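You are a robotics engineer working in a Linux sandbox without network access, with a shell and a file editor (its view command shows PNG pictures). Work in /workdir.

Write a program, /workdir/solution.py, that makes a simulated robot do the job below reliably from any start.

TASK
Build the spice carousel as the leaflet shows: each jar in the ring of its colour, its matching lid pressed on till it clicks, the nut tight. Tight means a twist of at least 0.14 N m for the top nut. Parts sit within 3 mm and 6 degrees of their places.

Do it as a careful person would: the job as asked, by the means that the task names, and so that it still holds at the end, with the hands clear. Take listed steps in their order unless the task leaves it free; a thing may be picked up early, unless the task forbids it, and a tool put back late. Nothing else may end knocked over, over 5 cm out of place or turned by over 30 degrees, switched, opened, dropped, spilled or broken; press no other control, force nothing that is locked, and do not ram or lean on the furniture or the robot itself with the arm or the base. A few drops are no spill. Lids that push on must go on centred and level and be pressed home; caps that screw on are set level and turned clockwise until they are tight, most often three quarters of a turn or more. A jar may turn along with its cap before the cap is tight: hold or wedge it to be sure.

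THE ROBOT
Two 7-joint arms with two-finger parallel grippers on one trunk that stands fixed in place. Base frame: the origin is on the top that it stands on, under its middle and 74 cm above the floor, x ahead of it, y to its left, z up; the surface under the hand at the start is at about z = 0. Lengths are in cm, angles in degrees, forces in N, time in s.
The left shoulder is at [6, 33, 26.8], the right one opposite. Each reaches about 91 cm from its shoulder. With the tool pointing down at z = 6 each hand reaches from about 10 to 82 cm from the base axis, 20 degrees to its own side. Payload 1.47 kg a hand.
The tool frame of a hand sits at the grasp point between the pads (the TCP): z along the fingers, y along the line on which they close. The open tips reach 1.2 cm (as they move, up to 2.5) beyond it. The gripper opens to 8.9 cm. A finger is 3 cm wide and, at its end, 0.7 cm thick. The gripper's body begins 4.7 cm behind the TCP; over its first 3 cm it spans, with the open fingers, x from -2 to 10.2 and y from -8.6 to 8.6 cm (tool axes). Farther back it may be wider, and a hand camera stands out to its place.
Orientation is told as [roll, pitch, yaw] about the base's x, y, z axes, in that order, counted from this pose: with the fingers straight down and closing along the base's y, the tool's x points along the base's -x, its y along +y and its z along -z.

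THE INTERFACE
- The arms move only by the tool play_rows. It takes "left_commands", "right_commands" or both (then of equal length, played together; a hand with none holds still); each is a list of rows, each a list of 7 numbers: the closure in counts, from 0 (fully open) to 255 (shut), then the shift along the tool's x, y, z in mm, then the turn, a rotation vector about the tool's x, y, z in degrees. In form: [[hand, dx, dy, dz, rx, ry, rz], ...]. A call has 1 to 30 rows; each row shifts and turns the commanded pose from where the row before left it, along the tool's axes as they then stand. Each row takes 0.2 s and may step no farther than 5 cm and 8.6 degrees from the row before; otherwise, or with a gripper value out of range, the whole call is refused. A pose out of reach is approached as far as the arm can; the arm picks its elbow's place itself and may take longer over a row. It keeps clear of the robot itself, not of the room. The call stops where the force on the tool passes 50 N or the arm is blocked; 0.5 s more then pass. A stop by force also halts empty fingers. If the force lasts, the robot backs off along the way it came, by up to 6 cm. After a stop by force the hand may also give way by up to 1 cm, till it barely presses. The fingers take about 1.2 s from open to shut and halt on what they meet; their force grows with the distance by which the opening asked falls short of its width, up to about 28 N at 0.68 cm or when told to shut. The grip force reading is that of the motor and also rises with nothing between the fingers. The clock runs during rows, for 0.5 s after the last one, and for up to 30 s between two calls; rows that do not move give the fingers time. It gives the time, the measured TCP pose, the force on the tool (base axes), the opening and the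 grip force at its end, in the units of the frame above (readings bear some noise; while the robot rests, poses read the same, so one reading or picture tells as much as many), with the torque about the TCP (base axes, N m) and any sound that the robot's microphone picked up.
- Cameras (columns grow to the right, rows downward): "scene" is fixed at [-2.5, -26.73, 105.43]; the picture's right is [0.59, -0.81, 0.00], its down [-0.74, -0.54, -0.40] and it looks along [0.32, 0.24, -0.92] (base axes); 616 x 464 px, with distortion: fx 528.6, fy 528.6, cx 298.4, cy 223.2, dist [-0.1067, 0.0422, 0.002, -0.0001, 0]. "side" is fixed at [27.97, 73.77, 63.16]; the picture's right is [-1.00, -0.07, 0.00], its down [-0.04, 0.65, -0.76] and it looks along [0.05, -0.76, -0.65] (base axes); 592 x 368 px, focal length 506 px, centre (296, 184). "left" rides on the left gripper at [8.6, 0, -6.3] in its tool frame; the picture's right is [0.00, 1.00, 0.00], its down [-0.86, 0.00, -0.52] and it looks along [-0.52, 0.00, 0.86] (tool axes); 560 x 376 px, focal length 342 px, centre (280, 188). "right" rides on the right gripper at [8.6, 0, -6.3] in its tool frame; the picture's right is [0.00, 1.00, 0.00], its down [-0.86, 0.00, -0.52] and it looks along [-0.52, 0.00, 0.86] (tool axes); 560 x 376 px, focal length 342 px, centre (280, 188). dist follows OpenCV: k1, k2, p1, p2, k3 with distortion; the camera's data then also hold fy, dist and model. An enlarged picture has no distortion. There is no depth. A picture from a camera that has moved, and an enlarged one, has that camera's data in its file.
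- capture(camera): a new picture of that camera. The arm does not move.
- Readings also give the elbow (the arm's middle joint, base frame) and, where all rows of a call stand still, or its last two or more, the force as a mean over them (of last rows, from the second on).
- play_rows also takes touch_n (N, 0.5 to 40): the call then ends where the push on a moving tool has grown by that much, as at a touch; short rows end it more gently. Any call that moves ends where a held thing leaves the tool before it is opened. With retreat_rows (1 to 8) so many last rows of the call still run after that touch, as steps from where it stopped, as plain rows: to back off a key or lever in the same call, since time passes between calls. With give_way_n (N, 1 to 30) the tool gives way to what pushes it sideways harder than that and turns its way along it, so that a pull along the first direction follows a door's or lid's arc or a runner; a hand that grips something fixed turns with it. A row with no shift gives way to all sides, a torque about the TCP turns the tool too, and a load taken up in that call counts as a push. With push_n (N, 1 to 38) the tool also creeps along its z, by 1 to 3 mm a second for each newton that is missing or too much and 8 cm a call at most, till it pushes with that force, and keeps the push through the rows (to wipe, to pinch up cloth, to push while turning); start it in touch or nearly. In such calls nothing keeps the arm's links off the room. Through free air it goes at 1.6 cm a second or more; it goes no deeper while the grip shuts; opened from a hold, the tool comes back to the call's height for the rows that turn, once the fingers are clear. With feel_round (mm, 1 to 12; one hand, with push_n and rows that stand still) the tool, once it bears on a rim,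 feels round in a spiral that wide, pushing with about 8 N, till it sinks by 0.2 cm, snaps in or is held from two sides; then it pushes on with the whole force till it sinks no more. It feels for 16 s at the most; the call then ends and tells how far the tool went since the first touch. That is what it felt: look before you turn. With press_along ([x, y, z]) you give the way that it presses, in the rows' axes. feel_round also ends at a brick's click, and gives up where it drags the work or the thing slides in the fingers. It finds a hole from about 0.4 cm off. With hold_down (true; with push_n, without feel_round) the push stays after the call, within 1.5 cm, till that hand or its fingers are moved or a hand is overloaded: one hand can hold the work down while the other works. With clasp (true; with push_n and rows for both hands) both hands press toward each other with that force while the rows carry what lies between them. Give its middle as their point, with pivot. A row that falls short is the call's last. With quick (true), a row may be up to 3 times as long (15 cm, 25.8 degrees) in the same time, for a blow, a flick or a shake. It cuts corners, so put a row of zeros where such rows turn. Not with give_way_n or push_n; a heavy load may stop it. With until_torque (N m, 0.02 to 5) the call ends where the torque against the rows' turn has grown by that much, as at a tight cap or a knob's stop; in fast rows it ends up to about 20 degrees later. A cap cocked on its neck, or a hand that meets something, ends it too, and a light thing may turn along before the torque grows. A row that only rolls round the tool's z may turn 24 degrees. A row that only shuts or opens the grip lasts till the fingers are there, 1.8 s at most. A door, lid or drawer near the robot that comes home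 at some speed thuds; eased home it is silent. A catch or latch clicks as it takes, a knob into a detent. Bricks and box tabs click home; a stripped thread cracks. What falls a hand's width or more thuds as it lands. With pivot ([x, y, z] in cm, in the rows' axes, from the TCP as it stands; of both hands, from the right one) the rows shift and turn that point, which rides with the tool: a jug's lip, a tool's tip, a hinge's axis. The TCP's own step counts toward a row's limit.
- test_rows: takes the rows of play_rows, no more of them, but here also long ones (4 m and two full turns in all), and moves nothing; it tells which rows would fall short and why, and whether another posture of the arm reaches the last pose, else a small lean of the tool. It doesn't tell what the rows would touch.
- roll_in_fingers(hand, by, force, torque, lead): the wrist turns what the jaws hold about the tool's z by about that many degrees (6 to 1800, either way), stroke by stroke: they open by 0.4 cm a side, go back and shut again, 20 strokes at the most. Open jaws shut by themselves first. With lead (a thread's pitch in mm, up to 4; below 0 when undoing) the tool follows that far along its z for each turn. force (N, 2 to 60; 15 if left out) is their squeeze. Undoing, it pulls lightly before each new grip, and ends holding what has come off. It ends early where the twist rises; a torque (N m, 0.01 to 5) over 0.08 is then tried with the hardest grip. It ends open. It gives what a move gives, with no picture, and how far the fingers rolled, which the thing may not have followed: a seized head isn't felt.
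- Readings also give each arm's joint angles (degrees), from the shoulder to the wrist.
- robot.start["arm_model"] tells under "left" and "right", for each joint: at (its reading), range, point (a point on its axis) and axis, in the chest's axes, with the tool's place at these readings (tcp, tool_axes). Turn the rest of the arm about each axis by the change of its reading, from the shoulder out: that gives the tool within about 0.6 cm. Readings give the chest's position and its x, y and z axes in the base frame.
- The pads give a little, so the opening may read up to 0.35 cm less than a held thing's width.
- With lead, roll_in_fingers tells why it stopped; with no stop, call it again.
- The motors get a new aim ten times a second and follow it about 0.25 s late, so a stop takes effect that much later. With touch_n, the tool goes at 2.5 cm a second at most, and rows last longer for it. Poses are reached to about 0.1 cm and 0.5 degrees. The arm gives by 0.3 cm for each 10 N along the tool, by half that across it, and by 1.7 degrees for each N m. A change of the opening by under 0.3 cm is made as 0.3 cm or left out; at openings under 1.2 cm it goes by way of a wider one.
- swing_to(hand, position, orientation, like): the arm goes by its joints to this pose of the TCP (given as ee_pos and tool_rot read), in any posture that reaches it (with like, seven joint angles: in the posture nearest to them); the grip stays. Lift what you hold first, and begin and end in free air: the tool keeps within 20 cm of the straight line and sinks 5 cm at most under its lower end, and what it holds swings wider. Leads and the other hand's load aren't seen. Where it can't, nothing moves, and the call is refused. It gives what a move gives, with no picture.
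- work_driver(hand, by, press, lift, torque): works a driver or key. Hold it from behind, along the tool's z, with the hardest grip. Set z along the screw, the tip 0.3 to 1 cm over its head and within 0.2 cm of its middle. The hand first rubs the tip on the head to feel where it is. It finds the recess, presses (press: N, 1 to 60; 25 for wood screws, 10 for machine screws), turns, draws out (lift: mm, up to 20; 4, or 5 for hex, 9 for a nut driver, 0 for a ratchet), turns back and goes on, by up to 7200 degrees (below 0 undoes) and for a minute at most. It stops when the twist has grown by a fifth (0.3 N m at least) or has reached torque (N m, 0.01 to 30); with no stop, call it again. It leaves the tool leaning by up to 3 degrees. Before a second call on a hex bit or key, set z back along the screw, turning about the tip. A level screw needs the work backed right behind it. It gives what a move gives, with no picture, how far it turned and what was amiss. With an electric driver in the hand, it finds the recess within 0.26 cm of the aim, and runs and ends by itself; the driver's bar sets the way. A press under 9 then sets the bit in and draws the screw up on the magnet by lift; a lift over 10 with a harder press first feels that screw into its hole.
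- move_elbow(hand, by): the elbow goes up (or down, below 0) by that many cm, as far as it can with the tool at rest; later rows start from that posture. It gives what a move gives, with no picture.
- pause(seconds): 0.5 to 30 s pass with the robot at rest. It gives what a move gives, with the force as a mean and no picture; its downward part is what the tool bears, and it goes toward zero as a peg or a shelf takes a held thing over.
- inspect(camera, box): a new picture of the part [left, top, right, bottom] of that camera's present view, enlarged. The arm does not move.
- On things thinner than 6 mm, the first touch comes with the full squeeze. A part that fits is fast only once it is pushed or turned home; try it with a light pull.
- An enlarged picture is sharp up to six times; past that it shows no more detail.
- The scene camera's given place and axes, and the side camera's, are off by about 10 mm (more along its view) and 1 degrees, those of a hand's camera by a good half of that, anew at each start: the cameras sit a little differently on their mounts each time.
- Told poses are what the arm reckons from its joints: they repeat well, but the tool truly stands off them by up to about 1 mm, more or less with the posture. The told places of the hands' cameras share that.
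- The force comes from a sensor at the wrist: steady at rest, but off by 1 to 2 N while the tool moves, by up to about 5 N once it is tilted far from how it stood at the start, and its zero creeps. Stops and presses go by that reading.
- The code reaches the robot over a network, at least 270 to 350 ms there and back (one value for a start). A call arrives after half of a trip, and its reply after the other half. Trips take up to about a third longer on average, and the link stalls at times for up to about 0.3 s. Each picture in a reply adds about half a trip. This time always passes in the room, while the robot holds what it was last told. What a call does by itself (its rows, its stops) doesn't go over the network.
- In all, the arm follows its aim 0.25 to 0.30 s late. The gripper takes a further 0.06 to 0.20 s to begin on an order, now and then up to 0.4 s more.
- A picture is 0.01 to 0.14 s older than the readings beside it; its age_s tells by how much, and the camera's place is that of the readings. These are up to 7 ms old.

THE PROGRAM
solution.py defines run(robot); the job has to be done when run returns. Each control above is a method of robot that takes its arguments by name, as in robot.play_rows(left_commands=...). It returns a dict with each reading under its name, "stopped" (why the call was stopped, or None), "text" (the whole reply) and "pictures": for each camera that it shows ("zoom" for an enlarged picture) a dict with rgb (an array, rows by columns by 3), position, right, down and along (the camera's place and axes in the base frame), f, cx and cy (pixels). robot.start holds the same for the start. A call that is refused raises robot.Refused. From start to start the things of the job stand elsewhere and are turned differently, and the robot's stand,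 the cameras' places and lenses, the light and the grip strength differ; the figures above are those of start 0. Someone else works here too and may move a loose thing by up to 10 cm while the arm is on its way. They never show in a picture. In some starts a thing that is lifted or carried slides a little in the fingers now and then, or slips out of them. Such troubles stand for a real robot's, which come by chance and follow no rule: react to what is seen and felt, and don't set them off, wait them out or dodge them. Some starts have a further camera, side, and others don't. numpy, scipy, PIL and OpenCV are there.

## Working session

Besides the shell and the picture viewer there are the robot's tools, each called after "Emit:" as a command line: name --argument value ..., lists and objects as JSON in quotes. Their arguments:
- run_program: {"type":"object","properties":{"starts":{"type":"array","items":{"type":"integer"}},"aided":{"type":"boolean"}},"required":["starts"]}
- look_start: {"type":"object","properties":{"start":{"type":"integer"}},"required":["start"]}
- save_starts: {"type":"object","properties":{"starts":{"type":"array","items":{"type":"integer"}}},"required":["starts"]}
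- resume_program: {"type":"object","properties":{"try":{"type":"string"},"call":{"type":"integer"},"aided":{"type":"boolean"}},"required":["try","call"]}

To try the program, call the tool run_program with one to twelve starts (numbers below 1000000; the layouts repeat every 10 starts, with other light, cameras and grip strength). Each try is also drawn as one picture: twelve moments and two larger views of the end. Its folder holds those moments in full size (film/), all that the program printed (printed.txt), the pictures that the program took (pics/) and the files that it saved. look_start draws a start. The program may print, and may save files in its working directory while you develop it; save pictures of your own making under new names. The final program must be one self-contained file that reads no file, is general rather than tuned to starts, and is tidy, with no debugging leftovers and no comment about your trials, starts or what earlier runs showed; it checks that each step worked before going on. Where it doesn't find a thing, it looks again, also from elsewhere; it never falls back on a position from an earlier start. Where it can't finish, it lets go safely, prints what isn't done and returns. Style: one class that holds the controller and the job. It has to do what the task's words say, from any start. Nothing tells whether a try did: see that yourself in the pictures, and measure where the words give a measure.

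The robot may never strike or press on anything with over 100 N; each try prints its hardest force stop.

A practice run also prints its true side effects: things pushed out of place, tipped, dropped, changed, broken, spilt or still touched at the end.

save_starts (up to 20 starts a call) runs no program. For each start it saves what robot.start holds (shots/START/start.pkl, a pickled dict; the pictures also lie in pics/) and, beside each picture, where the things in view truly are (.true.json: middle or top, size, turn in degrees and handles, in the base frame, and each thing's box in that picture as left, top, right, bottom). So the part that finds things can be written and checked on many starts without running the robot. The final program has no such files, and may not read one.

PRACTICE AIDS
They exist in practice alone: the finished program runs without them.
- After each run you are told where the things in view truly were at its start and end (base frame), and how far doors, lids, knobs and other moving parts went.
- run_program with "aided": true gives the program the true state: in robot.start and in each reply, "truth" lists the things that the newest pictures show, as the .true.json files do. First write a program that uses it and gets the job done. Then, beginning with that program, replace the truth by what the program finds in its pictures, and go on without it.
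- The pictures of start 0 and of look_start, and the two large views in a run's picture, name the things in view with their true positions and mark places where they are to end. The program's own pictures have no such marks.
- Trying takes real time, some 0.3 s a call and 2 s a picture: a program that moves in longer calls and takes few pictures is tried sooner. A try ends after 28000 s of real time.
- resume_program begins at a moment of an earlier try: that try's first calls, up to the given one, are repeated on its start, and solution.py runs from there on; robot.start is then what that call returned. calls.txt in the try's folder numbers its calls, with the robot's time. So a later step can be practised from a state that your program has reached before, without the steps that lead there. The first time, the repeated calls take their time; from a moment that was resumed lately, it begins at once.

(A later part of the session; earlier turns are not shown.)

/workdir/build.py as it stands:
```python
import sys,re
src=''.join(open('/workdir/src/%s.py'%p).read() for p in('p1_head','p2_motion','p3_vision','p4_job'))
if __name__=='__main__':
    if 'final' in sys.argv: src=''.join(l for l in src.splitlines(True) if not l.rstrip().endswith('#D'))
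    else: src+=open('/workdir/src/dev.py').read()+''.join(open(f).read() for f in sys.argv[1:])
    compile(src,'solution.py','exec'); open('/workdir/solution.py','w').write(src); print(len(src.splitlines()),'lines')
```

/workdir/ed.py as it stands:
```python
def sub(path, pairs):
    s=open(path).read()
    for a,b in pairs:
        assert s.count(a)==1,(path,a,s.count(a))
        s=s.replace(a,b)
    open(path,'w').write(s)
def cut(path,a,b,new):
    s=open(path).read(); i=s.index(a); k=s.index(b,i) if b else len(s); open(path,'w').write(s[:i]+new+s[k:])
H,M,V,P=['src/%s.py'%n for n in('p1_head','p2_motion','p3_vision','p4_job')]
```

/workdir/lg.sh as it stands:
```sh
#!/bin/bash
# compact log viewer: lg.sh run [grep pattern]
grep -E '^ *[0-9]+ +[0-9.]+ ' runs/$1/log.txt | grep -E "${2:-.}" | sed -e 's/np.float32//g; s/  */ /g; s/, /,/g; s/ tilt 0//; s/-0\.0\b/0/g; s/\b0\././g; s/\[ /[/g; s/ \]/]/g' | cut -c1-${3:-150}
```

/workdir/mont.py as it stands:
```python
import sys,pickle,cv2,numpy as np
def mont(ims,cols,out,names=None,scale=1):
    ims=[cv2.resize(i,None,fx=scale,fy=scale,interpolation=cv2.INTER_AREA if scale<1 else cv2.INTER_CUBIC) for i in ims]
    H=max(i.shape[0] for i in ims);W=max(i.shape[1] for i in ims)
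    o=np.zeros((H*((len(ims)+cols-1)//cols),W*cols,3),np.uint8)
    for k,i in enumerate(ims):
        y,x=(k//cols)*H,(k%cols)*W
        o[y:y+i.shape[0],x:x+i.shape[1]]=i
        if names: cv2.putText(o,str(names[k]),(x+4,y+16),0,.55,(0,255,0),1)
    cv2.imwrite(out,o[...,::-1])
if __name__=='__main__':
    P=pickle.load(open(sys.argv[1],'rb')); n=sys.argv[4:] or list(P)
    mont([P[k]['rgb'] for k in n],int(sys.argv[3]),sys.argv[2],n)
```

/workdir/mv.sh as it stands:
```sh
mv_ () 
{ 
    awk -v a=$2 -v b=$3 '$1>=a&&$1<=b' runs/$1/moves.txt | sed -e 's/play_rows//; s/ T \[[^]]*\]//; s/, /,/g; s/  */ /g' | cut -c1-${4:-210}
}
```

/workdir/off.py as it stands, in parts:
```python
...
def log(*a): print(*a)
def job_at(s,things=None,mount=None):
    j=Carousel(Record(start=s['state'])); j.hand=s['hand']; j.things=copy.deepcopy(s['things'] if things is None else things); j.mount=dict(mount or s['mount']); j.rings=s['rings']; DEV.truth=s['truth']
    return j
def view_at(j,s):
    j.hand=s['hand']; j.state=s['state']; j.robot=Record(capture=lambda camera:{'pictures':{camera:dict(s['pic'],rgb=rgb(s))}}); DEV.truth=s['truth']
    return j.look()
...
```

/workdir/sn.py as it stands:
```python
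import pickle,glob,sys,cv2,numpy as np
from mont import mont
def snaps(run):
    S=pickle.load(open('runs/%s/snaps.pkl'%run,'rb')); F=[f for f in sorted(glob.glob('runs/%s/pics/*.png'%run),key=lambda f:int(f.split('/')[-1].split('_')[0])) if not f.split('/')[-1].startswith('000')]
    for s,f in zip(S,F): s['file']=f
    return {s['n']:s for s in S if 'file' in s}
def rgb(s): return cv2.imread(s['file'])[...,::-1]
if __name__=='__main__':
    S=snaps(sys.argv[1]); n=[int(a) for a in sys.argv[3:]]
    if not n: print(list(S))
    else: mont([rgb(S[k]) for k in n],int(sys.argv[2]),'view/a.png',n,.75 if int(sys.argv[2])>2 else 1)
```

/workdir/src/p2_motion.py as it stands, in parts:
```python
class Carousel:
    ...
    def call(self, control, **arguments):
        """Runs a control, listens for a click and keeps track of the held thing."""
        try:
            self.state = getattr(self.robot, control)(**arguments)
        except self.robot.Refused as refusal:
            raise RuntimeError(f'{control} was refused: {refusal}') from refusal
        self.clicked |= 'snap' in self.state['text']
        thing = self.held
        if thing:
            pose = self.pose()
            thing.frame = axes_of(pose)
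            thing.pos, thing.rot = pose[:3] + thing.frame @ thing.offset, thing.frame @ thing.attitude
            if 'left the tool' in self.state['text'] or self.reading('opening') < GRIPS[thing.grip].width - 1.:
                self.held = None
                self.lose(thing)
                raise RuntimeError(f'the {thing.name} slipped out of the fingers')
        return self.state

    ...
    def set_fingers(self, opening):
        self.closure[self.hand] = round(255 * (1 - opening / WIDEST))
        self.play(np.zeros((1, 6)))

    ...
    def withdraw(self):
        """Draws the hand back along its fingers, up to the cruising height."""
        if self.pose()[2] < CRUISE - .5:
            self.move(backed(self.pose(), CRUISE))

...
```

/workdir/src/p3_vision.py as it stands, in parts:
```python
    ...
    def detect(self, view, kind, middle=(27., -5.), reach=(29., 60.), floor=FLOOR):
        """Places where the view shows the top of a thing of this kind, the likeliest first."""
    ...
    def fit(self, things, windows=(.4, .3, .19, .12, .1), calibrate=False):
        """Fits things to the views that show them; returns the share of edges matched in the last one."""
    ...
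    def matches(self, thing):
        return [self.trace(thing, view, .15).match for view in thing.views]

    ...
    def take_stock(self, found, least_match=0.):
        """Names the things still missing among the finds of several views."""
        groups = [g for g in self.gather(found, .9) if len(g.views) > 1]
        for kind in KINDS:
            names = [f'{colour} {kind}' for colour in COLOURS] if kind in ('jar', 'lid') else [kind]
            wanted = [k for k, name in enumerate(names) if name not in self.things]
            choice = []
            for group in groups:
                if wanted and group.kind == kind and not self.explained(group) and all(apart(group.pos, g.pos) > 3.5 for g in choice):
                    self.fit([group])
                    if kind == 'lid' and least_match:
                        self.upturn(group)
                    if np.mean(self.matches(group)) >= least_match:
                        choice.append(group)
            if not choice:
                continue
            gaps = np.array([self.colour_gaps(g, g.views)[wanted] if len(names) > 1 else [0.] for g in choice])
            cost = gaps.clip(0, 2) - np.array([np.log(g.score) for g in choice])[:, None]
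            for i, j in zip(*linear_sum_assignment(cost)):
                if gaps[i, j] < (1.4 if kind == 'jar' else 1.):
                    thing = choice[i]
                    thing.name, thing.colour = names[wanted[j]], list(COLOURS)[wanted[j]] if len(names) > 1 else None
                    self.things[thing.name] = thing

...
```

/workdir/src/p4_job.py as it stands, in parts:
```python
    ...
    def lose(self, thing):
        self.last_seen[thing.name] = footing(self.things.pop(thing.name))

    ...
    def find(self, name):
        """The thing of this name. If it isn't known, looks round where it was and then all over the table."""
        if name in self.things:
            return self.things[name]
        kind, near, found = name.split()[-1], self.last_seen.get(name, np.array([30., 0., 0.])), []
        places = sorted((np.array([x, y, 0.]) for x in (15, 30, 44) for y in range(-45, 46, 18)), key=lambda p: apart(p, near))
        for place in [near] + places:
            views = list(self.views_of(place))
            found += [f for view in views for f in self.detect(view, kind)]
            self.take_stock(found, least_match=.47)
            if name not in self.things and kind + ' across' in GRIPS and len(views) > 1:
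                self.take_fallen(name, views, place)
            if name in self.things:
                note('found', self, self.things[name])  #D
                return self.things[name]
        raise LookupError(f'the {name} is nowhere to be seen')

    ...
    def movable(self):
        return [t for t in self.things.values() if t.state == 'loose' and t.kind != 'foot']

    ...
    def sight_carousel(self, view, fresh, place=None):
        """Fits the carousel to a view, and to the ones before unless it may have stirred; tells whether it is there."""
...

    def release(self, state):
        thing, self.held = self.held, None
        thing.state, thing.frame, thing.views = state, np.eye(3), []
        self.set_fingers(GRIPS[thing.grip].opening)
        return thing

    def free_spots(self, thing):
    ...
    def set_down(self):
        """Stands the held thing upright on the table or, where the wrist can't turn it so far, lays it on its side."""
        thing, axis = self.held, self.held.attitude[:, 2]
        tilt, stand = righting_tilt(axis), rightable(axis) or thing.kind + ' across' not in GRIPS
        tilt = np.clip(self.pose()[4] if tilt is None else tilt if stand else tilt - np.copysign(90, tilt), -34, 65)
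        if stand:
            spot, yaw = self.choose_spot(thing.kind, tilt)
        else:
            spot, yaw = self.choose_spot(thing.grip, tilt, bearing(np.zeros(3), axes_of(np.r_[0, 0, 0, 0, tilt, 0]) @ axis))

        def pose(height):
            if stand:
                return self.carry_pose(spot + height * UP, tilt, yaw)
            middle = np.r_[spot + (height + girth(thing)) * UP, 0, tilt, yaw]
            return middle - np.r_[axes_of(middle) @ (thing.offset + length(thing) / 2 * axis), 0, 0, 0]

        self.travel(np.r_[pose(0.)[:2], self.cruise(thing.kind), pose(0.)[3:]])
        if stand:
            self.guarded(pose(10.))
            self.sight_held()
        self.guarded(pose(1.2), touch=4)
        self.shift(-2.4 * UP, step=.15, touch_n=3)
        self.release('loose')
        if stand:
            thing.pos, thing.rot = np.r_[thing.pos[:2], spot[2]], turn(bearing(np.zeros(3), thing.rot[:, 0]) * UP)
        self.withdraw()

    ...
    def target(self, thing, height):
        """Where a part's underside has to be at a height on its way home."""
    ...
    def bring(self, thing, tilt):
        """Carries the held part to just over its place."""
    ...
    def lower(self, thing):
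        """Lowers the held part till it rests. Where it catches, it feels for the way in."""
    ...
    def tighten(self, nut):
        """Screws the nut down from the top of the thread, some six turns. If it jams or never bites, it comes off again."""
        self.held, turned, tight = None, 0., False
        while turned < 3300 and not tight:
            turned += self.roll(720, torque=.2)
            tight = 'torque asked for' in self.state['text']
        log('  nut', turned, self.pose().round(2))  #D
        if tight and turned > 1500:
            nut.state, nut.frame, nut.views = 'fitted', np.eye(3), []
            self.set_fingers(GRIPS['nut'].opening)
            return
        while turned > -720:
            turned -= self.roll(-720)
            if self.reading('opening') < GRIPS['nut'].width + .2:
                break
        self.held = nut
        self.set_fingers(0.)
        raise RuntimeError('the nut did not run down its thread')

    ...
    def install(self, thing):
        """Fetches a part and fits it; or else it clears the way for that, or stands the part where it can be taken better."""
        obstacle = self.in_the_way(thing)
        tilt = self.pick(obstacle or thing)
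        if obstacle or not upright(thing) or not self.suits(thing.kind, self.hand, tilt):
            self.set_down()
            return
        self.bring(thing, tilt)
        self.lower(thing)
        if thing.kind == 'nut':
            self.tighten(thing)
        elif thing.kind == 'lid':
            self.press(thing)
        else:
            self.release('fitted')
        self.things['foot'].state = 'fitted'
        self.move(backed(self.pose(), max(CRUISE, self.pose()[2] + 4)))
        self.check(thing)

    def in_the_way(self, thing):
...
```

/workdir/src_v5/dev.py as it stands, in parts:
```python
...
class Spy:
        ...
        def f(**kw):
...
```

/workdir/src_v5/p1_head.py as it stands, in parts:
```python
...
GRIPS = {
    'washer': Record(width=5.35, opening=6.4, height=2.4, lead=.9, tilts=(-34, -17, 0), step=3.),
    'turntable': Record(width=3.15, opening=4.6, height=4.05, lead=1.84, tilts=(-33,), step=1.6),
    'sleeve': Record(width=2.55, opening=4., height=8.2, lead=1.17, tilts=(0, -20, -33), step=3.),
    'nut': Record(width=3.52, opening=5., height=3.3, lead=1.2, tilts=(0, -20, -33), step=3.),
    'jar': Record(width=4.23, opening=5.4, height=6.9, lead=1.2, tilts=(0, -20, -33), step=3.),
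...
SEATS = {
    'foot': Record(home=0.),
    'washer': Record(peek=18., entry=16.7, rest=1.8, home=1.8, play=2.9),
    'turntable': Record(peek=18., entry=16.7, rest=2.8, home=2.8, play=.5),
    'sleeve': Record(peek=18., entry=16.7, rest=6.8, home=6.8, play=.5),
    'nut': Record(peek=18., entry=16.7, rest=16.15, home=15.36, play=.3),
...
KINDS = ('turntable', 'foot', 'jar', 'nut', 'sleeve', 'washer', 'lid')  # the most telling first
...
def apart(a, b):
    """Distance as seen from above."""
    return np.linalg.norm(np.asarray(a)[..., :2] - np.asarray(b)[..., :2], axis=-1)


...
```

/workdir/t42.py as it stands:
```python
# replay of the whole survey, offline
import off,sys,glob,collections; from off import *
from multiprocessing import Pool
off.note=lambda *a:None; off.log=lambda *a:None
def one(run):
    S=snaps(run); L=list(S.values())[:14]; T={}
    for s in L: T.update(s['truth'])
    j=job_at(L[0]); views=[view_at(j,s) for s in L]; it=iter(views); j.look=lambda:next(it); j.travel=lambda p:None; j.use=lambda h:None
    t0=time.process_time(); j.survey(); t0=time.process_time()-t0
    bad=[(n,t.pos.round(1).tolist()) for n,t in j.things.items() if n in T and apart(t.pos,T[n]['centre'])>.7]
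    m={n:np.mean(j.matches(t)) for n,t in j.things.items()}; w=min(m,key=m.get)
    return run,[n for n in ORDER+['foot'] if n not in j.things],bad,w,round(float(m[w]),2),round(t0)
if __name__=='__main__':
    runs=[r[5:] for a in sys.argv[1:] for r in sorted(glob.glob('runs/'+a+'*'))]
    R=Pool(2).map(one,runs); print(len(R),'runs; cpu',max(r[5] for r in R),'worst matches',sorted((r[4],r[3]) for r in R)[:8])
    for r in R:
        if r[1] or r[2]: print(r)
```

```bash
cd /workdir; cat > e15.py <<'EOF'
from ed import *
sub(V,[("""                    if np.mean(self.matches(group)) >= least_match:
""","""                    group.match = np.mean(self.matches(group))
                    if group.match >= least_match:
"""),
("np.array([np.log(g.score) for g in choice])","np.array([np.log(g.score) + 4 * g.match for g in choice])")])
sub(M,[("""                self.held = None
                self.lose(thing)
""","""                self.lose(self.release('loose'))
""")])
sub(P,[("""        self.bring(thing, tilt)
        self.lower(thing)
        if thing.kind == 'nut':""","""        try:
            self.bring(thing, tilt)
            self.lower(thing)
        except RuntimeError:
            if self.held or apart(thing.pos, self.target(thing, 0.)) > 1.5:
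                raise
            # It has slipped out right over its place, so that is where it is looked for first.
            thing.pos, thing.rot = self.target(thing, SEATS[thing.kind].rest), np.eye(3)
            self.things[thing.name] = thing
            if thing.kind in ('nut', 'jar', 'lid'):
                raise
        if thing.kind == 'nut':"""),
("""            self.release('fitted')
""","""            self.release(thing, 'fitted')
"""),
("""    def release(self, state):
        thing, self.held = self.held, None
        thing.state, thing.frame, thing.views = state, np.eye(3), []
        self.set_fingers(GRIPS[thing.grip].opening)
        return thing
""","""    def release(self, thing, state='loose'):
        self.held, thing.state, thing.frame, thing.views = None, state, np.eye(3), []
        self.set_fingers(GRIPS[thing.grip].opening)
"""),
("""        self.release('loose')
        if stand:""","""        self.release(thing)
        if stand:"""),
("""            nut.state, nut.frame, nut.views = 'fitted', np.eye(3), []
            self.set_fingers(GRIPS['nut'].opening)
""","""            self.release(nut, 'fitted')
"""),
("""        self.release('loose')
        lid.pos""","""        self.release(lid)
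        lid.pos"""),
("""                        self.release('loose')
""","""                        self.release(self.held)
"""),
("""                self.release('loose')
                self.withdraw()""","""                self.release(self.held)
                self.withdraw()"""),
("""        kind, near, found = name.split()[-1], self.last_seen.get(name, np.array([30., 0., 0.])), []
""","""        kind, near, found, every_view = name.split()[-1], self.last_seen.get(name, np.array([30., 0., 0.])), [], []
"""),
("""            found += [f for view in views for f in self.detect(view, kind)]
""","""            every_view += views
            found += [f for view in views for f in self.detect(view, kind)]
"""),
("""                return self.things[name]
        raise LookupError(f'the {name} is nowhere to be seen')
""","""                return self.things[name]
        # Something else may have been taken for it, so all loose things are named afresh.
        for thing in self.movable():
            self.lose(thing)
        self.take_stock([f for view in every_view for other in KINDS for f in self.detect(view, other)], least_match=.47)
        if name not in self.things:
            raise LookupError(f'the {name} is nowhere to be seen')
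        return self.things[name]
"""),
])
sub(M,[("""                self.lose(self.release('loose'))
""","""                self.release(thing)
                self.lose(thing)
""")])
EOF
python3 e15.py; grep -n "release(" src/*.py; cat > t43.py <<'EOF'
import off,sys,glob,collections; from off import *
off.note=lambda *a:None
res=collections.defaultdict(list)
for run in [r[5:] for r in sorted(glob.glob('runs/02[14]_*'))]:
    S=snaps(run); ns=list(S)
    W=next((s['things']['washer'] for s in S.values() if 'washer' in s['things']),None)
    pos=[n for n in ns if 'washer' in S[n]['things'] and S[n]['things']['washer'].state=='fitted'][1:3]
    for tag,nn in (('neg',ns[14:16]),('pos',pos)):
        for n in nn:
            j=job_at(S[n]); v=view_at(j,S[n]); f=j.things['foot']; f.state='fitted'; w=j.things['washer']=copy.deepcopy(W); w.state='fitted'
            if not j.sight_carousel(v,True): res[tag].append(-1); continue
            p=Record(**{**vars(w),'views':[v]}); m=j.fit([p]); res[tag].append(m if apart(p.pos,w.pos)<.5 else 0)
for k,v in res.items(): print(k,np.sort(v).round(2))
EOF
export OMP_NUM_THREADS=1; python3 t43.py; time python3 t42.py 024 021
```

```text
src/p2_motion.py:40:                self.release(thing)
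src/p4_job.py:238:    def release(self, thing, state='loose'):
src/p4_job.py:294:        self.release(thing)
src/p4_job.py:395:            self.release(nut, 'fitted')
src/p4_job.py:410:        self.release(lid)
src/p4_job.py:463:            self.release(thing, 'fitted')
src/p4_job.py:486:                        self.release(self.held)
src/p4_job.py:540:                self.release(self.held)
neg [-1.   -1.   -1.   -1.   -1.   -1.   -1.   -1.   -1.   -1.   -1.   -1.   -1.   -1.   -1.   -1.   -1.   -1.   -1.   -1.   -1.    0.    0.    0.    0.    0.    0.    0.    0.    0.    0.01  0.01  0.01
  0.01  0.02  0.02  0.03  0.04  0.06  0.09  0.1   0.11  0.12  0.12  0.12  0.13  0.14  0.18]
pos [0.61 0.62 0.62 0.63 0.64 0.64 0.64 0.64 0.64 0.65 0.65 0.65 0.65 0.65 0.65 0.66 0.66 0.66 0.66 0.66 0.66 0.67 0.67 0.67 0.67 0.67 0.67 0.67 0.68 0.68 0.68 0.68 0.69 0.69 0.7  0.7  0.7  0.7  0.7
 0.7  0.71 0.71 0.72 0.73 0.74 0.77]
24 runs; cpu 17 worst matches [(0.53, 'washer'), (0.59, 'washer'), (0.59, 'washer'), (0.65, 'washer'), (0.65, 'washer'), (0.65, 'washer'), (0.67, 'washer'), (0.68, 'foot')]
('024_start61', [], [('foot', [35.0, -15.1, 0.0])], 'washer', 0.68, 15)
('021_start46', [], [('foot', [41.8, -14.1, -0.0])], 'washer', 0.67, 16)
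real	3m6.764s
user	5m56.826s
sys	0m11.362s
```

```bash
cd /workdir; cat > t43.py <<'EOF'
import off,sys,glob,collections; from off import *
M=[]
off.note=lambda tag,j,t,m,*a:M.append(round(float(m),2))
for run in [r[5:] for r in sorted(glob.glob('runs/024_*'))]:
    S=snaps(run); ns=list(S)
    W=next((s['things']['washer'] for s in S.values() if 'washer' in s['things']),None)
    for n in ns[14:16]:
        j=job_at(S[n]); v=view_at(j,S[n]); f=j.things['foot']; j.sight_carousel(v,True); f.state='fitted'; w=j.things['washer']=copy.deepcopy(W); w.state='fitted'
        j.sight_carousel(v,True)
print(M)
EOF
python3 t43.py
```

```text
[0.91, 0.59, 0.98, 0.63, 0.89, 0.58, 0.9, 0.58, 0.89, 0.56, 0.92, 0.6, 0.38, 0.29, 0.89, 0.58, 0.93, 0.63, 0.92, 0.62, 0.96, 0.63, 0.95, 0.64, 0.91, 0.57, 0.86, 0.54, 0.93, 0.6, 0.87, 0.54, 0.9, 0.61, 0.94, 0.62, 0.89, 0.59, 0.89, 0.56, 0.93, 0.59, 0.95, 0.58, 0.15, 0.19, 0.9, 0.61]
```

```bash
cd /workdir; . ./mv.sh; n=$(./lg.sh 024_start53 'TROUBLE' | awk '{print $1}'); ./lg.sh 024_start53 'black lid|TROUBLE' 150 | head -12; mv_ 024_start53 $((n-3)) $n 200; for r in 50 51 53 54 56 57 58 59 60 61; do echo $r $(./lg.sh 024_start$r '  ?feel' | wc -l) feels, $(./lg.sh 024_start$r 'press (30|38|45)' | wc -l) extra presses; ./lg.sh 024_start$r 'WATCH|leant|bumped|knock' 130; done
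```

```text
 32 54.7 black lid [41.06 39.88 .43] 4 
 489 1144.5 PICK black lid left lid None 0 66 rise .0 cost .0 [41.06 39.88 .43]
 492 1151.0 sight black lid m .98 [41.12 39.92 .43] d [.06 .04 .] lean [.0,.0] yaw -9.0 [.86]
 495 1157.8 sight black lid m .95 [41.11 39.94 .47] d [-. .01 .03] lean [.0,.0] yaw -8.9 [.79]
 498 1167.4 TROUBLE the fingers missed the black lid
 513 1189.8 review lost black lid
 520 1198.7 found black lid m .00 [36.77 31.52 .44] d lean [0,0] yaw 24.2 
 521 1198.7 PICK black lid left lid None 0 232 rise .0 cost .0 [36.77 31.52 .44]
 524 1204.2 sight black lid m .98 [36.74 31.47 .44] d [-.03 -.05 .] lean [.0,0] yaw 24.2 [.82]
 527 1210.8 sight black lid m .98 [36.76 31.46 .4] d [.02 -.01 -.05] lean [.0,0] yaw 24.2 [.81]
 531 1219.9 BRING black lid 0 108 [44.47 4.38 10.8]
 533 1227.2 held black lid m .97 off [-.11 .1 2.61] d [-.1 .1 .04] lean [0,-.4] op 4.48 
 496 1163.4 left 20 {'touch_n': 4} [41.07,39.87,3.16] [0.1,0.0,66.0] F [0.0,0.0,0.4] op 5.84 0.1 J [5,3,-16,152,2,25,-127] []
 497 1165.5 left 1 {} [41.08,39.87,3.17] [0.1,0.0,66.0] F [-0.1,0.0,0.5] op 0.0 21.8 J [5,3,-16,152,2,25,-127] []
 498 1167.4 left 1 {} [41.08,39.87,3.17] [0.1,0.0,66.0] F [0.1,0.2,0.6] op 5.79 0.1 J [5,3,-16,152,2,25,-127] []
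50 1 feels, 0 extra presses
51 0 feels, 1 extra presses
53 1 feels, 0 extra presses
54 2 feels, 0 extra presses
 280 692.5 WATCH black jar [11.0,12.6,4.0] -> [7.5,19.3,4.0]
56 3 feels, 0 extra presses
57 4 feels, 1 extra presses
 262 663.2 WATCH green jar [25.9,22.3,4.4] -> [26.7,23.5,4.4]
 332 778.0 WATCH purple jar [49.0,14.7,4.4] -> [43.6,9.7,4.4]
58 2 feels, 1 extra presses
59 1 feels, 1 extra presses
60 2 feels, 1 extra presses
61 5 feels, 1 extra presses
 32 53.1 WATCH foot [34.9,-15.0,8.4] -> [29.0,-14.5,8.4]
```

```bash
cd /workdir; n=$(./lg.sh 024_start61 'TROUBLE the purple' | awk '{print $1}'); ./lg.sh 024_start61 . 150 | awk -v n=$n '$1>=n-4 && $1<=n+30' | grep -v test: | head -14;  ./lg.sh 024_start61 'purple jar' 150 | head -1; ./lg.sh 024_start57 . 150 | awk '$1>=252 && $1<=285' | grep -v test: | head; python3 build.py
```

```text
 251 654.4 carousel turntable m .80 [28.98 -14.76 2.86] d [.02 -.01 -.04] lean [.0,0] yaw .3 err [.08,-.16,.06] 
 252 654.4 PICK red jar right jar None 0 -176 rise .0 cost .2 [36.56 2.18 .37]
 255 658.6 sight red jar m .87 [36.38 1.94 .42] d [-.17 -.24 .05] lean [0,0] yaw -30.5 err [-.02,-.16,.05] [.96]
 255 658.6 TROUBLE the purple jar is not where it was
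 264 671.8 found purple jar m .00 [44.17 9.79 .39] d lean [0,0] yaw 30.0 err [.17,.09,.01] 
 270 682.4 carousel turntable m .83 [28.98 -14.59 2.9] d [.01 .17 .04] lean [.0,.0] yaw .4 err [.08,.01,.1] 
 273 686.2 carousel turntable m .76 [28.95 -14.63 2.9] d [-.03 -.04 -.] lean [.0,.0] yaw .3 err [.06,-.03,.1] 
 281 695.1 PICK red jar right jar None 0 -171 rise .0 cost .2 [36.38 1.94 .42]
 284 699.6 sight red jar m .90 [36.45 1.94 .47] d [.07 .01 .05] lean [0,0] yaw -30.5 err [.05,-.16,.1] [.96]
 32 53.1 purple jar [44.19 9.79 .38] 5 err [.19,.09,.01]
 252 648.3 sight green jar m .94 [26.01 22.33 .39] d [-.01 -. -.04] lean [0,.0] yaw -13.3 err [.11,.03,.01] [.82]
 256 655.8 BRING green jar 0 179 [38.31 -15.38 3.6]
 257 657.9 >> ['stopped in row 5 (left hand): the held thing left the tool; the commanded pose is now the measured one']
 257 657.9 TROUBLE the green jar slipped out of the fingers
 262 663.2 WATCH green jar [25.9,22.3,4.4] -> [26.7,23.5,4.4]
 265 666.8 found green jar m .00 [26.87 23.54 .37] d lean [0,.0] yaw -12.4 err [.17,.04,-.01] 
 271 677.5 carousel turntable m .72 [31.86 -10.11 2.95] d [-.19 -.19 .09] lean [0,-.2] yaw 3.3 err [-.04,-.22,.15] tilt 1 
 274 681.2 carousel turntable m .64 [31.84 -10.07 3.04] d [-.03 .04 .1] lean [-.4,-.3] yaw 3.4 err [-.08,-.18,.24] tilt 1 
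 284 693.9 PICK green jar left jar None 0 191 rise .0 cost .1 [26.87 23.54 .37]
1504 lines
```

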